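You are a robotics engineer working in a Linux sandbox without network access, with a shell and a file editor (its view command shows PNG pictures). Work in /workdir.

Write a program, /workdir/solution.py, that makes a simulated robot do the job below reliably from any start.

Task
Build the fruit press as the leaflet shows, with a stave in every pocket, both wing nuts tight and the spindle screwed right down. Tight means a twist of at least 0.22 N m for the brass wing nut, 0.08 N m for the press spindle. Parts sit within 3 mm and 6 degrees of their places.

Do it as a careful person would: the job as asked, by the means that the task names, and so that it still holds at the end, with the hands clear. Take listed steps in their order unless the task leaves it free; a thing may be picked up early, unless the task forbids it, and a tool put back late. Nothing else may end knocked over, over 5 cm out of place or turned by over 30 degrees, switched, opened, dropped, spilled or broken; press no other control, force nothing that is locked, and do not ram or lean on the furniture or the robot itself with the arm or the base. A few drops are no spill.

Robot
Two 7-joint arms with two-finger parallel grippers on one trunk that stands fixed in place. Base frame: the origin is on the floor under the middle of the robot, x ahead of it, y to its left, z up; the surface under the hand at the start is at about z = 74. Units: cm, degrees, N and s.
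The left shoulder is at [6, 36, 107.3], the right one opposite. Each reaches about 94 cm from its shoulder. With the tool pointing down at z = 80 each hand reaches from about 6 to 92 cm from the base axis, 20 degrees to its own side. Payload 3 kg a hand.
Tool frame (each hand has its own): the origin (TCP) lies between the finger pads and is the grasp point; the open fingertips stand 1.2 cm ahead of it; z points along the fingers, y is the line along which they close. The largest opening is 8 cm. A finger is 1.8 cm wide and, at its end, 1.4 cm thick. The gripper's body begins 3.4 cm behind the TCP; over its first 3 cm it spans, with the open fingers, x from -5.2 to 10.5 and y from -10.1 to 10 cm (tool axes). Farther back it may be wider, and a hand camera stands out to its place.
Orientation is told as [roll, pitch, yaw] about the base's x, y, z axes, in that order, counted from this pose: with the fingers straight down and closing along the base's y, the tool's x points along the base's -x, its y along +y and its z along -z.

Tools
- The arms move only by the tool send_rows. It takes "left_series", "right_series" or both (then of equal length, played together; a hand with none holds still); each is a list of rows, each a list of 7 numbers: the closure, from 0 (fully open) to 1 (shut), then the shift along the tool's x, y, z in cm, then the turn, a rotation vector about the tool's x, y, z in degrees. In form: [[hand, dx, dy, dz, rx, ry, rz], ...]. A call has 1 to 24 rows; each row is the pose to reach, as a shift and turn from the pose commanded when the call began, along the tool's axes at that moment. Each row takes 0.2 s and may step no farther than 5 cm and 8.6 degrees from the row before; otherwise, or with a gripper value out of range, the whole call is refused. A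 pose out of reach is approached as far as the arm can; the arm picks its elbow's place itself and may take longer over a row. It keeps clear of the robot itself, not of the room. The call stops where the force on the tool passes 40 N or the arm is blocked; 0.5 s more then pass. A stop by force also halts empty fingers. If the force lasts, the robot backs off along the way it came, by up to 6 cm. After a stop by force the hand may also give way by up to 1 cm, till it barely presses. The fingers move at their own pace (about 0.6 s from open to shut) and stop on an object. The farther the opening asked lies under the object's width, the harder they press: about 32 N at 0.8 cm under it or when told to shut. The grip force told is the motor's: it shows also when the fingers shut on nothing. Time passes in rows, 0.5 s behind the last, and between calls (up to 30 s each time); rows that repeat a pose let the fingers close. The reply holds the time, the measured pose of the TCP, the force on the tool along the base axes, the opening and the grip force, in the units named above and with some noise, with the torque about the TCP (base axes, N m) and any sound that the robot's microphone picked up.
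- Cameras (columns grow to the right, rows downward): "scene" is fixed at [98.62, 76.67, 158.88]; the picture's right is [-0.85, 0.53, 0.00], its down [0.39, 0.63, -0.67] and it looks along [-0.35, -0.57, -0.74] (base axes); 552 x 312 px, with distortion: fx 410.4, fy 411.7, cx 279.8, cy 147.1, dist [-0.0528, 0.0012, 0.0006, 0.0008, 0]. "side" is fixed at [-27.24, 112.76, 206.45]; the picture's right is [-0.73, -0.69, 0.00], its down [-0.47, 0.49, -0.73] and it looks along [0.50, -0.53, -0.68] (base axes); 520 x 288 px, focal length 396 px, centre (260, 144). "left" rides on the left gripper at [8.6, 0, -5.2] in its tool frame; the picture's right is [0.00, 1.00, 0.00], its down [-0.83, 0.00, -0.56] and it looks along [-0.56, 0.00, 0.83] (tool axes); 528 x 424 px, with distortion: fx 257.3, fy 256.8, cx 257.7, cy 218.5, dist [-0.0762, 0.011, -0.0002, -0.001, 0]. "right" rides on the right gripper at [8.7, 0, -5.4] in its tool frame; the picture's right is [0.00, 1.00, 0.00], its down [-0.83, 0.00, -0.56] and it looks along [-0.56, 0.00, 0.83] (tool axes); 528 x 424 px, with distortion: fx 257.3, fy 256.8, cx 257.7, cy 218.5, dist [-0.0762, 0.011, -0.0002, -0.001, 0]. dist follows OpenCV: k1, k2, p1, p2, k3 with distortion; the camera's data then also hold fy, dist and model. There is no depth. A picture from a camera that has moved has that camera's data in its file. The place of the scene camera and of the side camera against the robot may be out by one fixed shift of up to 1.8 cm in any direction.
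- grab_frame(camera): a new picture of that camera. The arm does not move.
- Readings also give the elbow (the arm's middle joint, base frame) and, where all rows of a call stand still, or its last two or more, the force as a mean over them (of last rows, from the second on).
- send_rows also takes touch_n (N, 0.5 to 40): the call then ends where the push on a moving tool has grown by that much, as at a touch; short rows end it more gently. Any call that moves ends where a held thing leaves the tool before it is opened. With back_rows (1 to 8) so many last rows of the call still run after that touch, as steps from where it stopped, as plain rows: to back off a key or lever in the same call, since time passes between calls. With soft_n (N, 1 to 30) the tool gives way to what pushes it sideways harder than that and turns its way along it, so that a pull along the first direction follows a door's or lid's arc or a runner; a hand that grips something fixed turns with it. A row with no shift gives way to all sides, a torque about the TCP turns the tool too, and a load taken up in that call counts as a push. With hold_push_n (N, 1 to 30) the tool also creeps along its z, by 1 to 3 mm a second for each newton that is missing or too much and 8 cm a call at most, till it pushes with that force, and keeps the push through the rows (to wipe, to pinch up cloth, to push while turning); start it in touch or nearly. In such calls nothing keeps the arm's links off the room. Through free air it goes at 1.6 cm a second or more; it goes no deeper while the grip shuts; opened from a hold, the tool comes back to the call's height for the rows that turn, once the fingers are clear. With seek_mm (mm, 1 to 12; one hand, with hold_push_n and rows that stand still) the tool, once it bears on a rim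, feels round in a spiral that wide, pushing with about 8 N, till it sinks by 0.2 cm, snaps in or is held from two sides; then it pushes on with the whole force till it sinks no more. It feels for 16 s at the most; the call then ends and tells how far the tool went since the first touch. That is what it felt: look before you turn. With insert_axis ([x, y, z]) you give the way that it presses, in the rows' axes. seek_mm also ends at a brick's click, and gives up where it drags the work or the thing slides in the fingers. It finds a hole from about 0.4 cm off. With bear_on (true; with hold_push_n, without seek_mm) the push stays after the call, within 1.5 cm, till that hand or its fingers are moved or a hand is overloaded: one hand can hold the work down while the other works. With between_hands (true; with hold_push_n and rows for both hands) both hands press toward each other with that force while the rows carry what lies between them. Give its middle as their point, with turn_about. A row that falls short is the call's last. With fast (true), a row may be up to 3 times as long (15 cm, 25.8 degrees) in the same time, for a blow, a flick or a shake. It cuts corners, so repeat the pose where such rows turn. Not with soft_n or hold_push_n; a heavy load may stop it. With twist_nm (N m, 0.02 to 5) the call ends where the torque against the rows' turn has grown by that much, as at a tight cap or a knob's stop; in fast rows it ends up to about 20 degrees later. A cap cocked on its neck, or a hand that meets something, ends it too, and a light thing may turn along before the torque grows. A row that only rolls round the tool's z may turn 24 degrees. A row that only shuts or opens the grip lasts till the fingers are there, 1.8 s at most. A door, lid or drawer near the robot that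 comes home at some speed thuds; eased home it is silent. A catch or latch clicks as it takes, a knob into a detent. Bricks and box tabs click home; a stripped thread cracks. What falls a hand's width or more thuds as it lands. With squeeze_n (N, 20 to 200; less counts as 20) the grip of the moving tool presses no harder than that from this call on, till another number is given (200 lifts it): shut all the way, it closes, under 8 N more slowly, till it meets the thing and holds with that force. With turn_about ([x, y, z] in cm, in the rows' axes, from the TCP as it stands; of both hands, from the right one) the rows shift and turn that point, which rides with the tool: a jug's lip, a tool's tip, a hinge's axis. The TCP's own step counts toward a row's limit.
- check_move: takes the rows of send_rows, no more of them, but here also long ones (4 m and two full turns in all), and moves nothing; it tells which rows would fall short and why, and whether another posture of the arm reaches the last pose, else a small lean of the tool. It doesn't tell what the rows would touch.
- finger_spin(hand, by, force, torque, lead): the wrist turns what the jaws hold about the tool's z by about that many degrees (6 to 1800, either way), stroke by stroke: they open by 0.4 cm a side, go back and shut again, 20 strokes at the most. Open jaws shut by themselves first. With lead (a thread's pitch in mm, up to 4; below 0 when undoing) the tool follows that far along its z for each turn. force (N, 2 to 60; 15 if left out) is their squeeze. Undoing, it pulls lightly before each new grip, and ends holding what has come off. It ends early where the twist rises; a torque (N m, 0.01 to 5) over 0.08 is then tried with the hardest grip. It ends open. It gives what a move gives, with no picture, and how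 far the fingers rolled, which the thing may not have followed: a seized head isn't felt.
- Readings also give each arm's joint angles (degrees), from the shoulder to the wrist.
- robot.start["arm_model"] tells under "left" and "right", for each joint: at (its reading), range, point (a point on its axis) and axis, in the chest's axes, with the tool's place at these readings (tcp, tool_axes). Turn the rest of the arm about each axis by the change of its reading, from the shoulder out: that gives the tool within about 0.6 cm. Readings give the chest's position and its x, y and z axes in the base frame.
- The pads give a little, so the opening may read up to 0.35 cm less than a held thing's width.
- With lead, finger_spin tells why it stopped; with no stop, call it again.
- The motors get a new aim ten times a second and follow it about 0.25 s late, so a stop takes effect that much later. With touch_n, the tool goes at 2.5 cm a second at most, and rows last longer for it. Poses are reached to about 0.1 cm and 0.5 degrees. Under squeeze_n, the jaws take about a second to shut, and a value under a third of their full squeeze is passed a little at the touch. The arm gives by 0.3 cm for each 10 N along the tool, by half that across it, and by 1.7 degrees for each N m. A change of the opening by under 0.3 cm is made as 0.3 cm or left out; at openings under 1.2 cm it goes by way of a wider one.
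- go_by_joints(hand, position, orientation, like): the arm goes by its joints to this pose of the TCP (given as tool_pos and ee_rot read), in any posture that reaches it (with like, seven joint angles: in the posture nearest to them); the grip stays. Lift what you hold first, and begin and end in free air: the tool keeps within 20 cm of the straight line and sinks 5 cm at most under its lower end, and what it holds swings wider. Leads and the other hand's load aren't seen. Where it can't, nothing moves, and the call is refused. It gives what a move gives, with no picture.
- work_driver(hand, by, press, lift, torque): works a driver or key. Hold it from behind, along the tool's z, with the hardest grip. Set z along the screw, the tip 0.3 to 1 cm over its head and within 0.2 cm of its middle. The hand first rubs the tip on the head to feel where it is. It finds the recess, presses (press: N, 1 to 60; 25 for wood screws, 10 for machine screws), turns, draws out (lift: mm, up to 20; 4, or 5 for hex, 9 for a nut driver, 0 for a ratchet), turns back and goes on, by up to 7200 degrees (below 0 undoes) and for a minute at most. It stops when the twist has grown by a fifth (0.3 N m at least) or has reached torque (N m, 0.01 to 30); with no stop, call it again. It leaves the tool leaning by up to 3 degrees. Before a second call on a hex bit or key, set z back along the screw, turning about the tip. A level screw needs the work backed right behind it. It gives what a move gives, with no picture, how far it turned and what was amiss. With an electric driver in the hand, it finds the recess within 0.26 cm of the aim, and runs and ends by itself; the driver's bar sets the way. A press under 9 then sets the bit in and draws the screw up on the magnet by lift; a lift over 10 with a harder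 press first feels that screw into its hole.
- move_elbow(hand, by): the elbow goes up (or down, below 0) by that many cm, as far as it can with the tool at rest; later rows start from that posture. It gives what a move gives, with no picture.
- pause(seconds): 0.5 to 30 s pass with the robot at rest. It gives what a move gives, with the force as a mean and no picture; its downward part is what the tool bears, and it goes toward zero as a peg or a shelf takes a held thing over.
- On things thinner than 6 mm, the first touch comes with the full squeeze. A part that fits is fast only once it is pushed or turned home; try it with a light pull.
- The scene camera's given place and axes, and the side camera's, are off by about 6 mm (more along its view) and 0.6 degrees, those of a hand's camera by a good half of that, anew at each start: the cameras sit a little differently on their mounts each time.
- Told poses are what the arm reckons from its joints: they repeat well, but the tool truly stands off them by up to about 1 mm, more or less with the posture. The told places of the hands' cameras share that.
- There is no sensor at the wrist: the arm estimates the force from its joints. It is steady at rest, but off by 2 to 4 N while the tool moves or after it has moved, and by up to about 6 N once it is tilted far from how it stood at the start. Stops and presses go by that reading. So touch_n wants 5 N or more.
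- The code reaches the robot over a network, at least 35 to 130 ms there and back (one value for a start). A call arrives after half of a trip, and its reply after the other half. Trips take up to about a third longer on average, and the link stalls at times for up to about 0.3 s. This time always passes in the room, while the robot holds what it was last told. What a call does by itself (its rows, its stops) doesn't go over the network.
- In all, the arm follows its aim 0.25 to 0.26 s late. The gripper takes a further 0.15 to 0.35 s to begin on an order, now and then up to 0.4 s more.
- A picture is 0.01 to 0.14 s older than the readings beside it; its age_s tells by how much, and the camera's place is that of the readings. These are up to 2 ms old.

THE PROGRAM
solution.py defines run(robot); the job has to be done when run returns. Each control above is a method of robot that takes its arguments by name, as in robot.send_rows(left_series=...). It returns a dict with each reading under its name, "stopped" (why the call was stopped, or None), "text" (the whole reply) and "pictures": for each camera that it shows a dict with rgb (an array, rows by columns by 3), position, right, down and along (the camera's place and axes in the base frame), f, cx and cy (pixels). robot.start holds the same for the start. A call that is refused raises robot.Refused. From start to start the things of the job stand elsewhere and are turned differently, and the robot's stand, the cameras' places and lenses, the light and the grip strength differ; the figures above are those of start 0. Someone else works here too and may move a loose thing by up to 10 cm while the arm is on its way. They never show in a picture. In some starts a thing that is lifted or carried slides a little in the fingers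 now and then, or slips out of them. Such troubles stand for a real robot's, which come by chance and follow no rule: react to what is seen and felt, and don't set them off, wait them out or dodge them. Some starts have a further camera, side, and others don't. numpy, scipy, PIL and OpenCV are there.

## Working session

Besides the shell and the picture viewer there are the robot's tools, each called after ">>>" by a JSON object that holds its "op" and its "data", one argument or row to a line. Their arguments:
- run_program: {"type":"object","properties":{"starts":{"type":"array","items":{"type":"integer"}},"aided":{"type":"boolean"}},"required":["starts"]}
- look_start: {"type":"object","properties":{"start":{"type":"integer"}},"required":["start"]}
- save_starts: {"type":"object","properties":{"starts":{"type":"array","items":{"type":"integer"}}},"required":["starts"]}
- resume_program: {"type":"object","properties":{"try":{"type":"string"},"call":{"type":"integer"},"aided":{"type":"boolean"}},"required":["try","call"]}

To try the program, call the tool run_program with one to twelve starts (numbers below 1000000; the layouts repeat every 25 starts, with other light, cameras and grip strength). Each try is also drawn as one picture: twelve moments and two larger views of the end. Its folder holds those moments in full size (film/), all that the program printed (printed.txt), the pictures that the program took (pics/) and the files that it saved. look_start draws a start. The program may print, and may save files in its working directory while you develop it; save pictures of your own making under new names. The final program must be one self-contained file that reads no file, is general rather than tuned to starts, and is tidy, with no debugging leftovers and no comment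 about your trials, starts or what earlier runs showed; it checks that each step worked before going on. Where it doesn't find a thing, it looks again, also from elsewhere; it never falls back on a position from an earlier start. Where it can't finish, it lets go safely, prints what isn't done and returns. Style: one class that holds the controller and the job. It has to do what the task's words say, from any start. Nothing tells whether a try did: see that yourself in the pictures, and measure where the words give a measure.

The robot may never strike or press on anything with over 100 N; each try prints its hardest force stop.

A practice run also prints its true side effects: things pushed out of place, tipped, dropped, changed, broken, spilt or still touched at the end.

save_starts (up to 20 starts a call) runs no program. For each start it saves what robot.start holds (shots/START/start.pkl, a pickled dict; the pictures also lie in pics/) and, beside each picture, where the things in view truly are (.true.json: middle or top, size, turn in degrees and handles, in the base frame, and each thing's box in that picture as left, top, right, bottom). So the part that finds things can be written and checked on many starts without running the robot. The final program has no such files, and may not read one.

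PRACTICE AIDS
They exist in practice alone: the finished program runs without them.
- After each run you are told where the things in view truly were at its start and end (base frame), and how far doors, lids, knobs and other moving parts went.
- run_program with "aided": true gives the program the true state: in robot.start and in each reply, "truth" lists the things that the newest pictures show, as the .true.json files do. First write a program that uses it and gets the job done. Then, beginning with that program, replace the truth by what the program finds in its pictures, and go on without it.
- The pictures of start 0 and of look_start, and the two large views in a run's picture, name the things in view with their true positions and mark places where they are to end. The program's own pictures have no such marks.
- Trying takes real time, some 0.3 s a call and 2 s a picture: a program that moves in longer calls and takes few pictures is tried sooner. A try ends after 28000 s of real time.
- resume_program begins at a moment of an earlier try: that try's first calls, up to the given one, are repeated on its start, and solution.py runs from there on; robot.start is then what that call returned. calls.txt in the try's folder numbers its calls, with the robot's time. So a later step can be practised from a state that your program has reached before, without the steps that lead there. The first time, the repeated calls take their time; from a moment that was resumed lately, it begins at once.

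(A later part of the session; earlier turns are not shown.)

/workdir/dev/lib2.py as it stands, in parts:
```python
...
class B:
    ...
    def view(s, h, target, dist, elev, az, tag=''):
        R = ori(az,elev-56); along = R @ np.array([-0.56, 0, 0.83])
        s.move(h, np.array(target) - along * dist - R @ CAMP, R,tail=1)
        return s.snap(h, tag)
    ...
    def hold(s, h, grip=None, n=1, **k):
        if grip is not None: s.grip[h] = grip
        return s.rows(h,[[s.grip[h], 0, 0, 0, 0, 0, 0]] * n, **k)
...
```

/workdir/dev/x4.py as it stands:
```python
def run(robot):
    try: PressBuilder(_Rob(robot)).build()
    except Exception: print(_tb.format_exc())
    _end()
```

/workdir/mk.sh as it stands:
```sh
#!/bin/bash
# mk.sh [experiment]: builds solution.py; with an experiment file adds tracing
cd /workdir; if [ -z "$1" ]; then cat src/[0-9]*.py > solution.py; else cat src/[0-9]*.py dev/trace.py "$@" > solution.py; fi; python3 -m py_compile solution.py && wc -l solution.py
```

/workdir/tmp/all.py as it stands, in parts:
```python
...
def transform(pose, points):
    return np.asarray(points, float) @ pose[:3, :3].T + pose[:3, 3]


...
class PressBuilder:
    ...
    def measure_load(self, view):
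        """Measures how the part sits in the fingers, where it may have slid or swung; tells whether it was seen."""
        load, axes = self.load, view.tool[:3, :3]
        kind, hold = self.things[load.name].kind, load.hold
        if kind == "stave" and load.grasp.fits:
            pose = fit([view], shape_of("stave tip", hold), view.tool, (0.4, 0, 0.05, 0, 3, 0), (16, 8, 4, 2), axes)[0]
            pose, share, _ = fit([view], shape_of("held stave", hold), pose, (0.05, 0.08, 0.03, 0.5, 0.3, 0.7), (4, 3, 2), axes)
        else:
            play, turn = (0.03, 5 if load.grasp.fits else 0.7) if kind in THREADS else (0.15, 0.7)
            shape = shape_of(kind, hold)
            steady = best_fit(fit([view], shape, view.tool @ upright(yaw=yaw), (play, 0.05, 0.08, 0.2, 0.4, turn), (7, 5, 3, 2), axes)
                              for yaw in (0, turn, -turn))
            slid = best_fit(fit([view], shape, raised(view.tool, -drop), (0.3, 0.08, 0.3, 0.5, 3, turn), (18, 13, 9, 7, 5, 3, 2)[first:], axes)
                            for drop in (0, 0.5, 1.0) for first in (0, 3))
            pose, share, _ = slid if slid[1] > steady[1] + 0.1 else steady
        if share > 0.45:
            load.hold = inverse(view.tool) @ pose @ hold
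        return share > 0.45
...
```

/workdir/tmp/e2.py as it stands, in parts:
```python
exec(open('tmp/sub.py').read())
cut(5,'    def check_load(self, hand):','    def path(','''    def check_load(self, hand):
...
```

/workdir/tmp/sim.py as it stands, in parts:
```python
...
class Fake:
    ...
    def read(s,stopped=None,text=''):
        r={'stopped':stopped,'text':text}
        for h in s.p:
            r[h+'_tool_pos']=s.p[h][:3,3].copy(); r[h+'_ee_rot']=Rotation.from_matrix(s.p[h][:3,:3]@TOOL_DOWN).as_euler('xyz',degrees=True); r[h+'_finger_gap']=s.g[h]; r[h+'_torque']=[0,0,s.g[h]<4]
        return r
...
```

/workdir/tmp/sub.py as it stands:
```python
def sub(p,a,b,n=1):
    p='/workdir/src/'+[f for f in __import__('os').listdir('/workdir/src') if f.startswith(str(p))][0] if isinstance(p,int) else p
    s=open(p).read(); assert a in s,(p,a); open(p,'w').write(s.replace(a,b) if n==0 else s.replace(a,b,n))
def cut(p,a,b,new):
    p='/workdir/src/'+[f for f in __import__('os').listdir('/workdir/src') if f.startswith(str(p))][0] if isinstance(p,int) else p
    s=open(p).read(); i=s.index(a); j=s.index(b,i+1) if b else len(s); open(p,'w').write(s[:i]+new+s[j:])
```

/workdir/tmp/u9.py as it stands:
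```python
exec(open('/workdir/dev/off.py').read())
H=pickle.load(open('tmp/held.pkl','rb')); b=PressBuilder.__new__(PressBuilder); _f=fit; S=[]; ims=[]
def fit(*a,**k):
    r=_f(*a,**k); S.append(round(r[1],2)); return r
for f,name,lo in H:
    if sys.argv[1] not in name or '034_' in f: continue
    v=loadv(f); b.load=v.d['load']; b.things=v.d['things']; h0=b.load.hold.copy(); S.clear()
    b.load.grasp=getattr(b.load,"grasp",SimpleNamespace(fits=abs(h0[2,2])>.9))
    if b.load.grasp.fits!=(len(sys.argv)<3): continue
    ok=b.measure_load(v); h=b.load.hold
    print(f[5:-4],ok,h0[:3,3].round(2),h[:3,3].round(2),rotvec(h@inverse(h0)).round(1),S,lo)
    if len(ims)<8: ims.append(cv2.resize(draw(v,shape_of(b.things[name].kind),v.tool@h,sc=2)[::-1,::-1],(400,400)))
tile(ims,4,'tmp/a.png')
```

View /workdir/tmp/a.png

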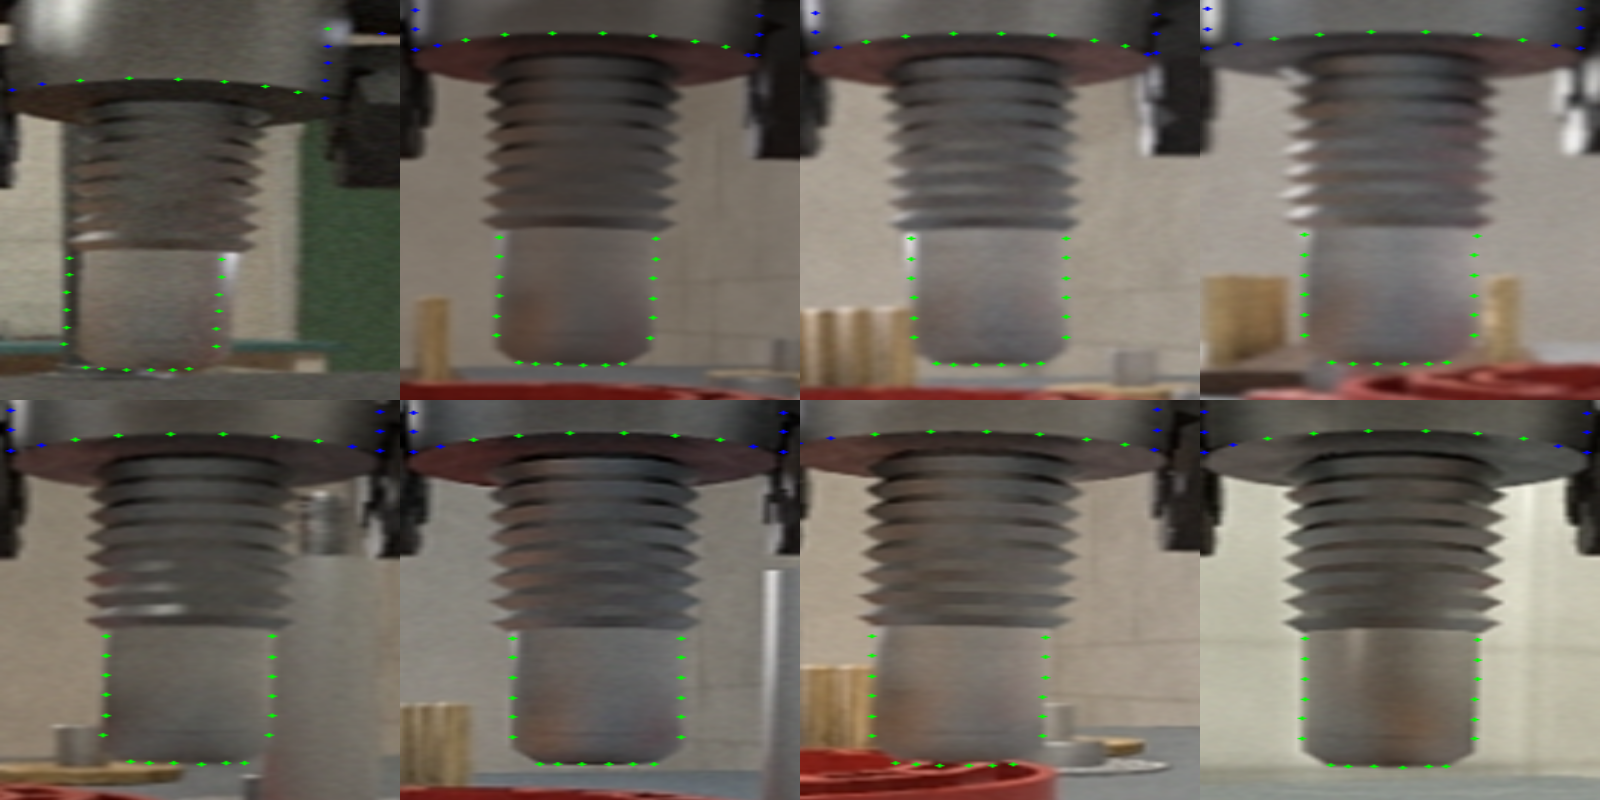

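```bash
cd /workdir; cat > tmp/e.py <<'EOF'
exec(open('tmp/sub.py').read())
sub(6,'''            pose, share, _ = slid if slid[1] > steady[1] + 0.1 else steady''','''            way = np.linalg.norm(transform(slid[0] - view.tool, hold[:3, 3]))
            pose, share, _ = slid if slid[1] > steady[1] + 0.08 + 0.06 * way else steady''')
EOF
python3 tmp/e.py; python3 tmp/u9.py spindle x | grep 037_start7 | cut -c1-150; timeout 500 python3 tmp/u6.py hoop,plate,drain | tail -12 | cut -c1-160; cat tmp/sim.py | head -60
```

```text
037_start7/v040_right True [2.91 0.   3.01] [3.1  0.14 2.91] [-0.   0.8  1.3] [0.56, 0.68, 0.68, 0.71, 0.65, 0.8, 0.67, 0.71, 0.56] -0.03
91 [0.065 0.056 0.687 0.068 0.058 0.267]
# kinematic dry run of the planning: sim.py N.. (states tmp/stN.pkl); N+100*k = jittered copy
exec(open('dev/off.py').read())
V='-v' in sys.argv
class Fake:
    class Refused(Exception): pass
    def __init__(s):
        s.p={'left':tool_at((44.3,36.5,103),0),'right':tool_at((48.4,-3.5,102),0)}; s.g={'left':8.,'right':8.}; s.width=0; s.n=0; s.notes=[]; s.start=s.read(); s.b=None
        s.start['pictures']={h:{'position':transform(s.p[h],CAMERA)} for h in s.p}
    def read(s,stopped=None,text=''):
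        r={'stopped':stopped,'text':text}
        for h in s.p:
            r[h+'_tool_pos']=s.p[h][:3,3].copy(); r[h+'_ee_rot']=Rotation.from_matrix(s.p[h][:3,:3]@TOOL_DOWN).as_euler('xyz',degrees=True); r[h+'_finger_gap']=s.g[h]; r[h+'_torque']=[0,0,s.g[h]<4]
        return r
    def send_rows(s,**k):
        h='left' if 'left_series' in k else 'right'; p0=s.p[h]; s.n+=1
        for r in k[h+'_series']:
            q=p0@frame(r[1:4],rotation(r[4:7])); s.g[h]=8*(1-r[0]) if r[0]<1 else s.width-.1
            w_,r_=wrist_of(h,q); sl=WRIST_REACH-np.linalg.norm(w_-SHOULDERS[h]) if abs(r_)<162 else -99
            if sl<-1.0:
                s.notes.append(f'REACH {h} {xyz(q)} {sl:.1f} w{wrist_of(h,q)[1]:.0f}'); return s.read(None,'out of reach')
            s.p[h]=q
        return s.read('x' if k.get('touch_n')==9 or 'twist_nm' in k else None)
def sim(i):
    R=Fake(); b=PressBuilder(R); b.front,th=pickle.load(open(f'tmp/st{i%100}.pkl','rb')); log=[]
    if i>=100:
        rg=np.random.default_rng(i)
        for n in th:
            if th[n].kind in('stave','leaflet','rack'): continue
            for _ in range(20):
                q=nudged(th[n].pose,np.r_[rg.normal(0,1,2),0,0,0,rg.normal(0,12)]); T=terrain_of([t for m,t in th.items() if m!=n]); P=transform(q,SOLIDS[th[n].kind])
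                if (T.slim[cells(P)]<=np.maximum(P[:,2],TABLE)+.01).all() and transform(q,SOLIDS[th[n].kind].mean(0))[0]>b.front+1.5: th[n].pose=q; break
    b.survey=lambda:setattr(b,'things',th); b.find=lambda *a:True; ac=np.concatenate([transform(t.pose,SOLIDS[t.kind])[:,1] for t in th.values()]); b.sides=pickle.load(open('tmp/sides.pkl','rb'))[i%100]
    b.look=lambda h:1; b.measure=lambda *a:True; b.measure_load=lambda v:True; b.fit_pan=lambda *a:True
    tk=b.take
    def take(n,p):
        R.width=p.grasp.width; tk(n,p)
        if V or b.things[n].kind!='stave' or p.cost>4.2: log.append(f"{n[:6]}:{p.hand[0]}{lean_of(b.things[n].pose@p.grasp.tool):.0f}/{p.cost:.1f}")
    b.screw_down=lambda n,h,*a:b.grip(h,4.5)
    dp=b.draw_pan_in; b.draw_pan_in=lambda:(log.append('PULL'),dp())
    b.take=take; sd=b.set_down
    def set_down(g): log.append(f'>({g[0,3]:.0f},{g[1,3]:.0f})'); sd(g)
    b.set_down=set_down; wp=b.workplace
    def workplace(c=()):
        r=wp(c); log.append('pan NONE' if r is None else f"pan {r.hold and r.hold[1][0]}/{r.cost:.0f} {(r.goal-b.things['pan'].pose)[:2,3].round(0)} {wrapped(yaw_of(r.goal)-yaw_of(b.things['pan'].pose)):.0f}"); return r
    b.workplace=workplace; la=b.look_at; cnt=[0,0]
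    out=[]; globals()['print']=lambda *a:out.append(a[0]) if 'in place' not in a[0] else 0
    t=time.time()
    try: b.build()
    finally: del globals()['print']
    print(i,f'{time.time()-t:.0f}s c{R.n}',' '.join(log),'|',list(dict.fromkeys(out)),R.notes[:3],flush=True); return b
if __name__=='__main__':
    for i in [int(a) for a in sys.argv[1:] if a[0]!='-']: b=sim(i)
```

```bash
cd /workdir; cp -r src tmp/src_042; ./mk.sh dev/x4.py; timeout 300 python3 tmp/sim.py 0 3 | cut -c1-300
```

```text
1883 solution.py
Traceback (most recent call last):
  File "/workdir/tmp/sim.py", line 52, in <module>
    for i in [int(a) for a in sys.argv[1:] if a[0]!='-']: b=sim(i)
                                                            ~~~^^^
  File "/workdir/tmp/sim.py", line 24, in sim
    R=Fake(); b=PressBuilder(R); b.front,th=pickle.load(open(f'tmp/st{i%100}.pkl','rb')); log=[]
                                                        ~~~~^^^^^^^^^^^^^^^^^^^^^^^^^^^
FileNotFoundError: [Errno 2] No such file or directory: 'tmp/st0.pkl'
```

```bash
cd /workdir; ls tmp/st*.pkl | tr '\n' ' '; sed -i 's/    b.look=lambda h:1;/    [setattr(t,"misses",0) for t in th.values()]; b.shown_at=lambda n,h,v:(h,1); b.look=lambda h:1;/' tmp/sim.py; timeout 500 python3 tmp/sim.py 3 | cut -c1-400
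```

```text
tmp/st1.pkl tmp/st10.pkl tmp/st11.pkl tmp/st12.pkl tmp/st13.pkl tmp/st14.pkl tmp/st15.pkl tmp/st16.pkl tmp/st17.pkl tmp/st18.pkl tmp/st19.pkl tmp/st2.pkl tmp/st20.pkl tmp/st21.pkl tmp/st22.pkl tmp/st23.pkl tmp/st24.pkl tmp/st3.pkl tmp/st4.pkl tmp/st5.pkl tmp/st6.pkl tmp/st7.pkl tmp/st8.pkl tmp/st9.pkl 3 8s c335 pan None/0 [0. 0.] 0 first :r0/2.9 >(62,-42) spindl:r0/3.5 >(48,-55) spindl:r40/0.9 drain:l0/1.8 hoop:r0/1.9 plate:l0/1.8 beam:r0/0.1 first :r0/1.4 second:r0/2.2 spindl:r0/0.0 | ['The press is built.'] []
```

>>> {"op": "run_program", "data": {
  "starts": [25,26,27,28,29,30,31,32,33,34,35,36],
  "aided": true
}}

```text
start 25: the program ran to its end; ended at 1346 s after 842 calls; force stops 1, the hardest at 40 N; side effects: none; picture: runs/042_start25/film.png
truly, at the start (base frame, cm): press pan middle [67.7, 14.6, 81.7], turned -173.0 degrees; drain plate middle [89.2, 35.7, 75.3], turned 173.0 degrees; beech stave middle [49.4, 49.0, 79.0], turned -86.0 degrees; beech stave middle [49.8, 43.6, 79.0], turned -86.0 degrees; beech stave middle [50.1, 38.2, 79.0], turned -86.0 degrees; beech stave middle [50.5, 32.8, 79.0], turned -86.0 degrees; beech stave middle [54.4, 49.3, 79.0], turned -86.0 degrees; beech stave middle [54.7, 43.9, 79.0], turned -86.0 degrees; beech stave middle [55.1, 38.5, 79.0], turned -86.0 degrees; beech stave middle [55.5, 33.1, 79.0], turned -86.0 degrees; beech stave middle [59.4, 49.6, 79.0], turned -86.0 degrees; beech stave middle [59.7, 44.3, 79.0], turned -86.0 degrees; beech stave middle [60.1, 38.9, 79.0], turned -86.0 degrees; beech stave middle [60.5, 33.5, 79.0], turned -86.0 degrees; red hoop middle [72.5, -11.7, 74.8], turned -95.0 degrees; pressure plate middle [71.2, 47.6, 76.7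], turned -87.0 degrees
truly, at the end (base frame, cm): press pan middle [58.0, 14.0, 81.7], turned 146.0 degrees; drain plate middle [57.4, 12.9, 78.3], turned 124.0 degrees; beech stave middle [54.0, 17.0, 81.5], turned -139.0 degrees; beech stave middle [56.4, 18.2, 81.5], turned 11.0 degrees; beech stave middle [59.1, 18.0, 81.5], turned -20.0 degrees; beech stave middle [61.3, 16.5, 81.5], turned -49.0 degrees; beech stave middle [62.5, 14.0, 81.5], turned -79.0 degrees; beech stave middle [62.3, 11.3, 81.5], turned -109.0 degrees; beech stave middle [60.8, 9.0, 81.5], turned -139.0 degrees; beech stave middle [58.3, 7.9, 81.5], turned 11.0 degrees; beech stave middle [55.7, 8.1, 81.5], turned -19.0 degrees; beech stave middle [53.4, 9.6, 81.5], turned -49.0 degrees; beech stave middle [52.2, 12.0, 81.5], turned -79.0 degrees; beech stave middle [52.4, 14.8, 81.5], turned -109.0 degrees; red hoop middle [57.3, 13.0, 85.4], turned 146.0 degrees; pressure plate middle [57.4, 12.9, 82.3], turned -150.0 degrees
Trouble: the fingers missed the beam.
The press is built.

start 26: the program ran to its end; ended at 1324 s after 805 calls; force stops 0; side effects: none; picture: runs/042_start26/film.png
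truly, at the start (base frame, cm): press pan middle [76.0, 16.2, 81.7], turned 172.0 degrees; drain plate middle [82.6, 38.7, 75.3], turned 58.0 degrees; beech stave middle [56.8, 51.6, 79.0], turned -84.0 degrees; beech stave middle [57.3, 46.2, 79.0], turned -84.0 degrees; beech stave middle [57.9, 40.8, 79.0], turned -84.0 degrees; beech stave middle [58.5, 35.5, 79.0], turned -84.0 degrees; beech stave middle [61.8, 52.1, 79.0], turned -84.0 degrees; beech stave middle [62.3, 46.7, 79.0], turned -84.0 degrees; beech stave middle [62.9, 41.3, 79.0], turned -84.0 degrees; beech stave middle [63.4, 36.0, 79.0], turned -84.0 degrees; beech stave middle [66.7, 52.6, 79.0], turned -84.0 degrees; beech stave middle [67.3, 47.2, 79.0], turned -84.0 degrees; beech stave middle [67.9, 41.9, 79.0], turned -84.0 degrees; beech stave middle [68.4, 36.5, 79.0], turned -84.0 degrees; red hoop middle [86.7, -17.6, 74.8], turned 12.0 degrees; pressure plate middle [77.6, 61.4, 76.7], turned -75.0 degrees
truly, at the end (base frame, cm): press pan middle [65.8, 12.3, 81.7], turned 138.0 degrees; drain plate middle [65.0, 11.3, 78.3], turned 17.0 degrees; beech stave middle [62.1, 15.7, 81.5], turned -146.0 degrees; beech stave middle [64.7, 16.6, 81.5], turned 3.0 degrees; beech stave middle [67.3, 16.0, 81.5], turned -27.0 degrees; beech stave middle [69.4, 14.2, 81.5], turned -56.0 degrees; beech stave middle [70.2, 11.6, 81.5], turned -87.0 degrees; beech stave middle [69.7, 9.0, 81.5], turned -117.0 degrees; beech stave middle [67.9, 7.0, 81.5], turned -147.0 degrees; beech stave middle [65.3, 6.1, 81.5], turned 3.0 degrees; beech stave middle [62.6, 6.7, 81.5], turned -28.0 degrees; beech stave middle [60.6, 8.5, 81.5], turned -57.0 degrees; beech stave middle [59.8, 11.1,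 81.5], turned -87.0 degrees; beech stave middle [60.3, 13.8, 81.5], turned -117.0 degrees; red hoop middle [65.1, 11.4, 85.4], turned 137.0 degrees; pressure plate middle [65.0, 11.4, 82.3], turned -131.0 degrees
The press is built.

start 27: the program ran to its end; ended at 1314 s after 771 calls; force stops 0; side effects: none; picture: runs/042_start27/film.png
truly, at the start (base frame, cm): press pan middle [73.9, 14.1, 81.7], turned 104.0 degrees; drain plate middle [74.4, 41.5, 75.3], turned -178.0 degrees; beech stave middle [51.7, 51.4, 79.0], turned -90.0 degrees; beech stave middle [51.7, 46.0, 79.0], turned -90.0 degrees; beech stave middle [51.7, 40.6, 79.0], turned -90.0 degrees; beech stave middle [51.7, 35.2, 79.0], turned -90.0 degrees; beech stave middle [56.7, 51.4, 79.0], turned -90.0 degrees; beech stave middle [56.7, 46.0, 79.0], turned -90.0 degrees; beech stave middle [56.7, 40.6, 79.0], turned -90.0 degrees; beech stave middle [56.7, 35.2, 79.0], turned -90.0 degrees; beech stave middle [61.7, 51.4, 79.0], turned -90.0 degrees; beech stave middle [61.7, 46.0, 79.0], turned -90.0 degrees; beech stave middle [61.7, 40.6, 79.0], turned -90.0 degrees; beech stave middle [61.7, 35.2, 79.0], turned -90.0 degrees; red hoop middle [80.0, -16.4, 74.8], turned 141.0 degrees; pressure plate middle [86.9, 50.2, 76.7], turned 20.0 degrees
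truly, at the end (base frame, cm): press pan middle [63.2, 11.3, 81.7], turned 134.0 degrees; drain plate middle [62.4, 10.5, 78.3], turned 136.0 degrees; beech stave middle [59.8, 15.1, 81.5], turned -151.0 degrees; beech stave middle [62.4, 15.7, 81.5], turned -1.0 degrees; beech stave middle [65.0, 15.0, 81.5], turned -30.0 degrees; beech stave middle [66.9, 13.1, 81.5], turned -60.0 degrees; beech stave middle [67.6, 10.5, 81.5], turned -91.0 degrees; beech stave middle [66.9, 7.8, 81.5], turned -120.0 degrees; beech stave middle [64.9, 5.9, 81.5], turned -151.0 degrees; beech stave middle [62.3, 5.2, 81.5], turned -1.0 degrees; beech stave middle [59.7, 6.0, 81.5], turned -30.0 degrees; beech stave middle [57.8, 7.9, 81.5], turned -61.0 degrees; beech stave middle [57.1, 10.5, 81.5], turned -90.0 degrees; beech stave middle [57.8, 13.1, 81.5], turned -121.0 degrees; red hoop middle [62.4, 10.4, 85.4], turned 134.0 degrees; pressure plate middle [62.4, 10.5, 82.3], turned -42.0 degrees
The press is built.

start 28: the program ran to its end; ended at 1310 s after 798 calls; force stops 0; side effects: none; picture: runs/042_start28/film.png
truly, at the start (base frame, cm): press pan middle [60.8, -0.5, 81.7], turned 81.0 degrees; drain plate middle [79.1, 25.4, 75.3], turned -111.0 degrees; beech stave middle [49.7, 34.8, 79.0], turned -83.0 degrees; beech stave middle [50.4, 29.5, 79.0], turned -83.0 degrees; beech stave middle [51.0, 24.1, 79.0], turned -83.0 degrees; beech stave middle [51.7, 18.7, 79.0], turned -83.0 degrees; beech stave middle [54.7, 35.4, 79.0], turned -83.0 degrees; beech stave middle [55.3, 30.1, 79.0], turned -83.0 degrees; beech stave middle [56.0, 24.7, 79.0], turned -83.0 degrees; beech stave middle [56.6, 19.4, 79.0], turned -83.0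 degrees; beech stave middle [59.6, 36.0, 79.0], turned -83.0 degrees; beech stave middle [60.3, 30.7, 79.0], turned -83.0 degrees; beech stave middle [61.0, 25.3, 79.0], turned -83.0 degrees; beech stave middle [61.6, 20.0, 79.0], turned -83.0 degrees; red hoop middle [78.4, -31.1, 74.8], turned 85.0 degrees; pressure plate middle [76.4, 42.8, 76.7], turned 64.0 degrees
truly, at the end (base frame, cm): press pan middle [60.8, -0.5, 81.7], turned 81.0 degrees; drain plate middle [59.6, -0.3, 78.3], turned -120.0 degrees; beech stave middle [61.8, 4.5, 81.5], turned -24.0 degrees; beech stave middle [63.9, 2.8, 81.5], turned -54.0 degrees; beech stave middle [64.9, 0.2, 81.5], turned -84.0 degrees; beech stave middle [64.5, -2.4, 81.5], turned -114.0 degrees; beech stave middle [62.7, -4.5, 81.5], turned -144.0 degrees; beech stave middle [60.1, -5.5, 81.5], turned 5.0 degrees; beech stave middle [57.5, -5.1, 81.5], turned -24.0 degrees; beech stave middle [55.3, -3.4, 81.5], turned -54.0 degrees; beech stave middle [54.4, -0.8, 81.5], turned -84.0 degrees; beech stave middle [54.9, 1.9, 81.5], turned -114.0 degrees; beech stave middle [56.5, 4.0, 81.5], turned -144.0 degrees; beech stave middle [59.1, 4.9, 81.5], turned 6.0 degrees; red hoop middle [59.6, -0.3, 85.4], turned -99.0 degrees; pressure plate middle [59.6, -0.3, 82.3], turned 40.0 degrees
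Trouble: the second nut slipped out of the fingers.
The press is built.

start 29: the program ran to its end; ended at 1321 s after 816 calls; force stops 0; side effects: none; picture: runs/042_start29/film.png
truly, at the start (base frame, cm): press pan middle [71.3, 1.3, 81.7], turned -97.0 degrees; drain plate middle [75.0, 23.9, 75.3], turned -19.0 degrees; beech stave middle [53.4, 41.1, 79.0], turned -88.0 degrees; beech stave middle [53.6, 35.7, 79.0], turned -88.0 degrees; beech stave middle [53.8, 30.3, 79.0], turned -88.0 degrees; beech stave middle [54.0, 24.9, 79.0], turned -88.0 degrees; beech stave middle [58.4, 41.3, 79.0], turned -88.0 degrees; beech stave middle [58.6, 35.9, 79.0], turned -88.0 degrees; beech stave middle [58.8, 30.5, 79.0], turned -88.0 degrees; beech stave middle [58.9, 25.1, 79.0], turned -88.0 degrees; beech stave middle [63.4, 41.5, 79.0], turned -88.0 degrees; beech stave middle [63.6, 36.1, 79.0], turned -88.0 degrees; beech stave middle [63.7, 30.7, 79.0], turned -88.0 degrees; beech stave middle [63.9, 25.3, 79.0], turned -88.0 degrees; red hoop middle [73.1, -25.4, 74.8], turned 90.0 degrees; pressure plate middle [79.0, 44.4, 76.7], turned 33.0 degrees
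truly, at the end (base frame, cm): press pan middle [63.2, 1.0, 81.7], turned -81.0 degrees; drain plate middle [64.4, 1.1, 78.3], turned -70.0 degrees; beech stave middle [63.9, -4.1, 81.5], turned -6.0 degrees; beech stave middle [61.3, -3.1, 81.5], turned -36.0 degrees; beech stave middle [59.6, -1.0, 81.5], turned -66.0 degrees; beech stave middle [59.2, 1.7, 81.5], turned -96.0 degrees; beech stave middle [60.1, 4.2, 81.5], turned -126.0 degrees; beech stave middle [62.3, 5.9, 81.5], turned -156.0 degrees; beech stave middle [64.9, 6.3, 81.5], turned -6.0 degrees; beech stave middle [67.5, 5.3, 81.5], turned -36.0 degrees; beech stave middle [69.2, 3.3, 81.5], turned -66.0 degrees; beech stave middle [69.6, 0.6, 81.5], turned -96.0 degrees; beech stave middle [68.6, -2.0, 81.5], turned -126.0 degrees; beech stave middle [66.5, -3.7, 81.5], turned -156.0 degrees; red hoop middle [64.4, 1.1, 85.4], turned 99.0 degrees; pressure plate middle [64.4, 1.2, 82.3], turned 27.0 degrees
Trouble: the first nut is not where it was seen.
Trouble: the spindle slipped out of the fingers.
The press is built.

start 30: the program ran to its end; ended at 1480 s after 894 calls; force stops 0; side effects: none; picture: runs/042_start30/film.png
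truly, at the start (base frame, cm): press pan middle [50.7, 12.7, 81.7], turned -170.0 degrees; drain plate middle [68.1, 31.5, 75.3], turned 149.0 degrees; beech stave middle [41.9, 43.2, 79.0], turned -70.0 degrees; beech stave middle [43.8, 38.1, 79.0], turned -70.0 degrees; beech stave middle [45.6, 33.0, 79.0], turned -70.0 degrees; beech stave middle [47.4, 27.9, 79.0], turned -70.0 degrees; beech stave middle [46.6, 44.9, 79.0], turned -70.0 degrees; beech stave middle [48.5, 39.8, 79.0], turned -70.0 degrees; beech stave middle [50.3, 34.7, 79.0], turned -70.0 degrees; beech stave middle [52.1, 29.6, 79.0], turned -70.0 degrees; beech stave middle [51.3, 46.6, 79.0], turned -70.0 degrees; beech stave middle [53.2, 41.5, 79.0], turned -70.0 degrees; beech stave middle [55.0, 36.4, 79.0], turned -70.0 degrees; beech stave middle [56.8, 31.3, 79.0], turned -70.0 degrees; red hoop middle [63.1, -14.5, 74.8], turned 92.0 degrees; pressure plate middle [70.5, 45.4, 76.7], turned 161.0 degrees
truly, at the end (base frame, cm): press pan middle [50.6, 12.6, 81.7], turned -169.0 degrees; drain plate middle [50.9, 11.4, 78.3], turned 159.0 degrees; beech stave middle [45.6, 11.9, 81.5], turned -94.0 degrees; beech stave middle [46.5, 14.4, 81.5], turned -125.0 degrees; beech stave middle [48.6, 16.2, 81.5], turned -154.0 degrees; beech stave middle [51.2, 16.7, 81.5], turned -4.0 degrees; beech stave middle [53.9, 15.8, 81.5], turned -34.0 degrees; beech stave middle [55.6, 13.7, 81.5], turned -64.0 degrees; beech stave middle [56.1, 11.1, 81.5], turned -94.0 degrees; beech stave middle [55.2, 8.5, 81.5], turned -124.0 degrees; beech stave middle [53.1, 6.7, 81.5], turned -154.0 degrees; beech stave middle [50.5, 6.2, 81.5], turned -4.0 degrees; beech stave middle [47.9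, 7.1, 81.5], turned -34.0 degrees; beech stave middle [46.1, 9.2, 81.5], turned -64.0 degrees; red hoop middle [50.8, 11.5, 85.4], turned -170.0 degrees; pressure plate middle [50.8, 11.4, 82.3], turned 142.0 degrees
Trouble: the spindle is not where it was seen.
Trouble: the rack is not where it was seen.
Trouble: the hand met something above the hoop.
The press is built.

start 31: the program ran to its end; ended at 1467 s after 881 calls; force stops 0; side effects: none; picture: runs/042_start31/film.png
truly, at the start (base frame, cm): press pan middle [73.1, 3.0, 81.7], turned -173.0 degrees; drain plate middle [92.8, 23.5, 75.3], turned 108.0 degrees; beech stave middle [60.5, 43.3, 79.0], turned -99.0 degrees; beech stave middle [59.7, 38.0, 79.0], turned -99.0 degrees; beech stave middle [58.9, 32.7, 79.0], turned -99.0 degrees; beech stave middle [58.1, 27.3, 79.0], turned -99.0 degrees; beech stave middle [65.5, 42.6, 79.0], turned -99.0 degrees; beech stave middle [64.7, 37.2, 79.0], turned -99.0 degrees; beech stave middle [63.9, 31.9, 79.0], turned -99.0 degrees; beech stave middle [63.1, 26.6, 79.0], turned -99.0 degrees; beech stave middle [70.4, 41.8, 79.0], turned -99.0 degrees; beech stave middle [69.6, 36.5, 79.0], turned -99.0 degrees; beech stave middle [68.8, 31.2, 79.0], turned -99.0 degrees; beech stave middle [68.0, 25.8, 79.0], turned -99.0 degrees; red hoop middle [88.0, -27.2, 74.8], turned 41.0 degrees; pressure plate middle [89.3, 49.0, 76.7], turned -32.0 degrees
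truly, at the end (base frame, cm): press pan middle [65.2, 6.3, 81.7], turned 139.0 degrees; drain plate middle [64.5, 5.4, 78.3], turned 127.0 degrees; beech stave middle [61.4, 9.7, 81.5], turned -145.0 degrees; beech stave middle [64.1, 10.6, 81.5], turned 4.0 degrees; beech stave middle [66.7, 10.1, 81.5], turned -26.0 degrees; beech stave middle [68.7, 8.3, 81.5], turned -56.0 degrees; beech stave middle [69.7, 5.8, 81.5], turned -86.0 degrees; beech stave middle [69.2, 3.1, 81.5], turned -116.0 degrees; beech stave middle [67.4, 1.1, 81.5], turned -146.0 degrees; beech stave middle [64.8, 0.1, 81.5], turned 4.0 degrees; beech stave middle [62.1, 0.7, 81.5], turned -26.0 degrees; beech stave middle [60.1, 2.4, 81.5], turned -55.0 degrees; beech stave middle [59.2, 5.0, 81.5], turned -86.0 degrees; beech stave middle [59.7, 7.6, 81.5], turned -115.0 degrees; red hoop middle [64.4, 5.5, 85.4], turned 139.0 degrees; pressure plate middle [64.5, 5.5, 82.3], turned -80.0 degrees
Trouble: the hand was stopped on its way.
Trouble: the pan is not where it was seen.
The press is built.

start 32: the program ran to its end; ended at 1548 s after 967 calls; force stops 0; side effects: none; picture: runs/042_start32/film.png
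truly, at the start (base frame, cm): press pan middle [66.7, 11.0, 81.7], turned -3.0 degrees; drain plate middle [81.3, 40.0, 75.3], turned 168.0 degrees; beech stave middle [57.5, 52.8, 79.0], turned -108.0 degrees; beech stave middle [55.8, 47.7, 79.0], turned -108.0 degrees; beech stave middle [54.1, 42.6, 79.0], turned -108.0 degrees; beech stave middle [52.4, 37.4, 79.0], turned -108.0 degrees; beech stave middle [62.3, 51.2, 79.0], turned -108.0 degrees; beech stave middle [60.6, 46.1, 79.0], turned -108.0 degrees; beech stave middle [58.9, 41.0, 79.0], turned -108.0 degrees; beech stave middle [57.2, 35.9, 79.0], turned -108.0 degrees; beech stave middle [67.0, 49.7, 79.0], turned -108.0 degrees; beech stave middle [65.3, 44.5, 79.0], turned -108.0 degrees; beech stave middle [63.6, 39.4, 79.0], turned -108.0 degrees; beech stave middle [61.9, 34.3, 79.0], turned -108.0 degrees; red hoop middle [81.0, -9.2, 74.8], turned -80.0 degrees; pressure plate middle [73.1, 63.6, 76.7], turned -73.0 degrees
truly, at the end (base frame, cm): press pan middle [61.2, 9.7, 81.7], turned -41.0 degrees; drain plate middle [62.0, 10.6, 78.3], turned 126.0 degrees; beech stave middle [64.9, 6.3, 81.5], turned -146.0 degrees; beech stave middle [62.4, 5.4, 81.5], turned 4.0 degrees; beech stave middle [59.7, 5.9, 81.5], turned -26.0 degrees; beech stave middle [57.6, 7.7, 81.5], turned -56.0 degrees; beech stave middle [56.8, 10.3, 81.5], turned -86.0 degrees; beech stave middle [57.3, 12.9, 81.5], turned -116.0 degrees; beech stave middle [59.0, 15.0, 81.5], turned -146.0 degrees; beech stave middle [61.6, 15.9, 81.5], turned 4.0 degrees; beech stave middle [64.3, 15.4, 81.5], turned -26.0 degrees; beech stave middle [66.3, 13.6, 81.5], turned -56.0 degrees; beech stave middle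 [67.2, 11.0, 81.5], turned -86.0 degrees; beech stave middle [66.7, 8.3, 81.5], turned -116.0 degrees; red hoop middle [62.1, 10.6, 85.4], turned -41.0 degrees; pressure plate middle [62.0, 10.6, 82.3], turned -128.0 degrees
Trouble: the pan is not where it was seen.
Trouble: the pan is not where it was seen.
Trouble: the stave 8 slipped out of the fingers.
Trouble: the plate is not where it was seen.
Trouble: the left hand was stopped on its way: out of reach.
Trouble: the first nut slipped out of the fingers.
The press is built.

start 33: the program ran to its end; ended at 1323 s after 783 calls; force stops 0; side effects: none; picture: runs/042_start33/film.png
truly, at the start (base frame, cm): press pan middle [79.1, 12.6, 81.7], turned -6.0 degrees; drain plate middle [76.2, 31.7, 75.3], turned -3.0 degrees; beech stave middle [57.4, 44.4, 79.0], turned -87.0 degrees; beech stave middle [57.7, 39.0, 79.0], turned -87.0 degrees; beech stave middle [58.0, 33.6, 79.0], turned -87.0 degrees; beech stave middle [58.2, 28.2, 79.0], turned -87.0 degrees; beech stave middle [62.4, 44.7, 79.0], turned -87.0 degrees; beech stave middle [62.7, 39.3, 79.0], turned -87.0 degrees; beech stave middle [62.9, 33.9, 79.0], turned -87.0 degrees; beech stave middle [63.2, 28.5, 79.0], turned -87.0 degrees; beech stave middle [67.4, 44.9, 79.0], turned -87.0 degrees; beech stave middle [67.7, 39.5, 79.0], turned -87.0 degrees; beech stave middle [67.9, 34.1, 79.0], turned -87.0 degrees; beech stave middle [68.2, 28.7, 79.0], turned -87.0 degrees; red hoop middle [79.8, -18.8, 74.8], turned -90.0 degrees; pressure plate middle [80.5, 44.4, 76.7], turned 5.0 degrees
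truly, at the end (base frame, cm): press pan middle [64.5, 6.1, 81.7], turned -46.0 degrees; drain plate middle [65.4, 6.9, 78.3], turned 86.0 degrees; beech stave middle [67.9, 2.3, 81.5], turned -151.0 degrees; beech stave middle [65.2, 1.7, 81.5], turned -1.0 degrees; beech stave middle [62.6, 2.4, 81.5], turned -31.0 degrees; beech stave middle [60.7, 4.4, 81.5], turned -61.0 degrees; beech stave middle [60.1, 7.0, 81.5], turned -91.0 degrees; beech stave middle [60.8, 9.6, 81.5], turned -121.0 degrees; beech stave middle [62.8, 11.5, 81.5], turned -151.0 degrees; beech stave middle [65.4, 12.1, 81.5], turned -1.0 degrees; beech stave middle [68.0, 11.4, 81.5], turned -31.0 degrees; beech stave middle [69.9, 9.4, 81.5], turned -61.0 degrees; beech stave middle [70.6, 6.8, 81.5], turned -91.0 degrees; beech stave middle [69.8, 4.2, 81.5], turned -121.0 degrees; red hoop middle [65.4, 6.9, 85.4], turned -46.0 degrees; pressure plate middle [65.4, 6.9, 82.3], turned -41.0 degrees
Trouble: the first nut is not where it was seen.
The press is built.

start 34: the program ran to its end; ended at 1388 s after 867 calls; force stops 0; side effects: none; picture: runs/042_start34/film.png
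truly, at the start (base frame, cm): press pan middle [61.9, -0.5, 81.7], turned -33.0 degrees; drain plate middle [78.7, 22.9, 75.3], turned -98.0 degrees; beech stave middle [51.0, 41.9, 79.0], turned -91.0 degrees; beech stave middle [50.9, 36.5, 79.0], turned -91.0 degrees; beech stave middle [50.8, 31.1, 79.0], turned -91.0 degrees; beech stave middle [50.7, 25.7, 79.0], turned -91.0 degrees; beech stave middle [56.0, 41.9, 79.0], turned -91.0 degrees; beech stave middle [55.9, 36.5, 79.0], turned -91.0 degrees; beech stave middle [55.8, 31.1, 79.0], turned -91.0 degrees; beech stave middle [55.7, 25.7, 79.0], turned -91.0 degrees; beech stave middle [61.0, 41.8, 79.0], turned -91.0 degrees; beech stave middle [60.9, 36.4, 79.0], turned -91.0 degrees; beech stave middle [60.8, 31.0, 79.0], turned -91.0 degrees; beech stave middle [60.7, 25.6, 79.0], turned -91.0 degrees; red hoop middle [76.5, -27.6, 74.8], turned -127.0 degrees; pressure plate middle [80.2, 39.4, 76.7], turned 139.0 degrees
truly, at the end (base frame, cm): press pan middle [61.9, -0.6, 81.7], turned -33.0 degrees; drain plate middle [62.5, 0.4, 78.3], turned -117.0 degrees; beech stave middle [66.1, -3.5, 81.5], turned -138.0 degrees; beech stave middle [63.6, -4.7, 81.5], turned 12.0 degrees; beech stave middle [60.9, -4.6, 81.5], turned -18.0 degrees; beech stave middle [58.7, -3.0, 81.5], turned -48.0 degrees; beech stave middle [57.4, -0.6, 81.5], turned -78.0 degrees; beech stave middle [57.6, 2.1, 81.5], turned -108.0 degrees; beech stave middle [59.0, 4.3, 81.5], turned -138.0 degrees; beech stave middle [61.4, 5.5, 81.5], turned -168.0 degrees; beech stave middle [64.2, 5.4, 81.5], turned -17.0 degrees; beech stave middle [66.4, 4.0, 81.5], turned -48.0 degrees; beech stave middle [67.7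, 1.5, 81.5], turned -78.0 degrees; beech stave middle [67.6, -1.2, 81.5], turned -108.0 degrees; red hoop middle [62.6, 0.3, 85.4], turned 147.0 degrees; pressure plate middle [62.6, 0.4, 82.3], turned 106.0 degrees
Trouble: the fingers missed the drain.
The press is built.

start 35: the program ran to its end; ended at 807 s after 520 calls; force stops 0; side effects: none; picture: runs/042_start35/film.png
truly, at the start (base frame, cm): press pan middle [80.3, 1.7, 81.7], turned -106.0 degrees; drain plate middle [83.2, 35.5, 75.3], turned -53.0 degrees; beech stave middle [59.6, 45.6, 79.0], turned -80.0 degrees; beech stave middle [60.5, 40.3, 79.0], turned -80.0 degrees; beech stave middle [61.5, 35.0, 79.0], turned -80.0 degrees; beech stave middle [62.4, 29.7, 79.0], turned -80.0 degrees; beech stave middle [64.5, 46.5, 79.0], turned -80.0 degrees; beech stave middle [65.4, 41.2, 79.0], turned -80.0 degrees; beech stave middle [66.4, 35.9, 79.0], turned -80.0 degrees; beech stave middle [67.3, 30.6, 79.0], turned -80.0 degrees; beech stave middle [69.4, 47.4, 79.0], turned -80.0 degrees; beech stave middle [70.4, 42.1, 79.0], turned -80.0 degrees; beech stave middle [71.3, 36.7, 79.0], turned -80.0 degrees; beech stave middle [72.2, 31.4, 79.0], turned -80.0 degrees; red hoop middle [84.8, -23.9, 74.8], turned -89.0 degrees; pressure plate middle [88.6, 50.1, 76.7], turned 11.0 degrees
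truly, at the end (base frame, cm): press pan middle [64.2, 3.2, 81.7], turned -62.0 degrees; drain plate middle [65.3, 3.7, 78.3], turned -116.0 degrees; beech stave middle [66.4, -1.3, 81.5], turned 12.0 degrees; beech stave middle [63.7, -1.2, 81.5], turned -18.0 degrees; beech stave middle [61.4, 0.3, 81.5], turned -48.0 degrees; beech stave middle [60.2, 2.7, 81.5], turned -77.0 degrees; beech stave middle [60.3, 5.4, 81.5], turned -107.0 degrees; beech stave middle [61.7, 7.7, 81.5], turned -137.0 degrees; beech stave middle [64.1, 8.9, 81.5], turned 13.0 degrees; beech stave middle [66.8, 8.8, 81.5], turned -17.0 degrees; beech stave middle [69.2, 7.4, 81.5], turned -48.0 degrees; beech stave middle [70.4, 4.9, 81.5], turned -77.0 degrees; beech stave middle [70.3, 2.2, 81.5], turned -107.0 degrees; beech stave middle [68.8, -0.1, 81.5], turned -137.0 degrees; red hoop middle [65.4, 3.9, 85.5], turned -63.0 degrees; pressure plate middle [88.6, 50.1, 76.7], turned 11.0 degrees
Trouble: the hand met something above the hoop.
Trouble: the hoop is not where it was seen.
Trouble: the hand met something above the plate.
Trouble: the left hand was stopped on its way: out of reach.
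Trouble: the left hand was stopped on its way: out of reach.
Trouble: the left hand was stopped on its way: out of reach.
Trouble: the left hand was stopped on its way: out of reach.
Trouble: the left hand was stopped on its way: out of reach.
Trouble: the left hand was stopped on its way: out of reach.
Trouble: the left hand was stopped on its way: out of reach.
Trouble: the left hand was stopped on its way: out of reach.
Not done: plate, beam, first nut, second nut, spindle.

start 36: the program ran to its end; ended at 1223 s after 758 calls; force stops 0; side effects: none; picture: runs/042_start36/film.png
truly, at the start (base frame, cm): press pan middle [79.6, 11.2, 81.7], turned 3.0 degrees; drain plate middle [92.3, 35.0, 75.3], turned -69.0 degrees; beech stave middle [64.7, 44.2, 79.0], turned -82.0 degrees; beech stave middle [65.5, 38.9, 79.0], turned -82.0 degrees; beech stave middle [66.2, 33.5, 79.0], turned -82.0 degrees; beech stave middle [66.9, 28.1, 79.0], turned -82.0 degrees; beech stave middle [69.7, 44.9, 79.0], turned -82.0 degrees; beech stave middle [70.4, 39.5, 79.0], turned -82.0 degrees; beech stave middle [71.1, 34.2, 79.0], turned -82.0 degrees; beech stave middle [71.9, 28.8, 79.0], turned -82.0 degrees; beech stave middle [74.6, 45.5, 79.0], turned -82.0 degrees; beech stave middle [75.4, 40.2, 79.0], turned -82.0 degrees; beech stave middle [76.1, 34.8, 79.0], turned -82.0 degrees; beech stave middle [76.8, 29.5, 79.0], turned -82.0 degrees; red hoop middle [91.2, -16.2, 74.8], turned -120.0 degrees; pressure plate middle [91.5, 60.5, 76.7], turned 133.0 degrees
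truly, at the end (base frame, cm): press pan middle [67.7, 6.1, 81.7], turned -48.0 degrees; drain plate middle [68.5, 6.8, 78.3], turned 48.0 degrees; beech stave middle [71.0, 2.2, 81.5], turned -153.0 degrees; beech stave middle [68.3, 1.7, 81.5], turned -3.0 degrees; beech stave middle [65.8, 2.5, 81.5], turned -33.0 degrees; beech stave middle [63.9, 4.5, 81.5], turned -63.0 degrees; beech stave middle [63.3, 7.2, 81.5], turned -93.0 degrees; beech stave middle [64.1, 9.7, 81.5], turned -122.0 degrees; beech stave middle [66.2, 11.5, 81.5], turned -153.0 degrees; beech stave middle [68.9, 12.1, 81.5], turned -3.0 degrees; beech stave middle [71.4, 11.2, 81.5], turned -33.0 degrees; beech stave middle [73.2, 9.3, 81.5], turned -62.0 degrees; beech stave middle [73.8, 6.6, 81.5], turned -93.0 degrees; beech stave middle [73.0, 4.0, 81.5], turned -123.0 degrees; red hoop middle [68.7, 7.0, 85.4], turned -47.0 degrees; pressure plate middle [68.6, 6.8, 82.3], turned 86.0 degrees
Trouble: the plate is not where it was seen.
Trouble: the spindle can't be reached.
Trouble: the spindle can't be reached.
Trouble: the spindle can't be reached.
Trouble: the spindle can't be reached.
Trouble: the spindle can't be reached.
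Trouble: the spindle can't be reached.
Trouble: the spindle can't be reached.
Trouble: the spindle can't be reached.
Trouble: the spindle can't be reached.
Not done: spindle.
```

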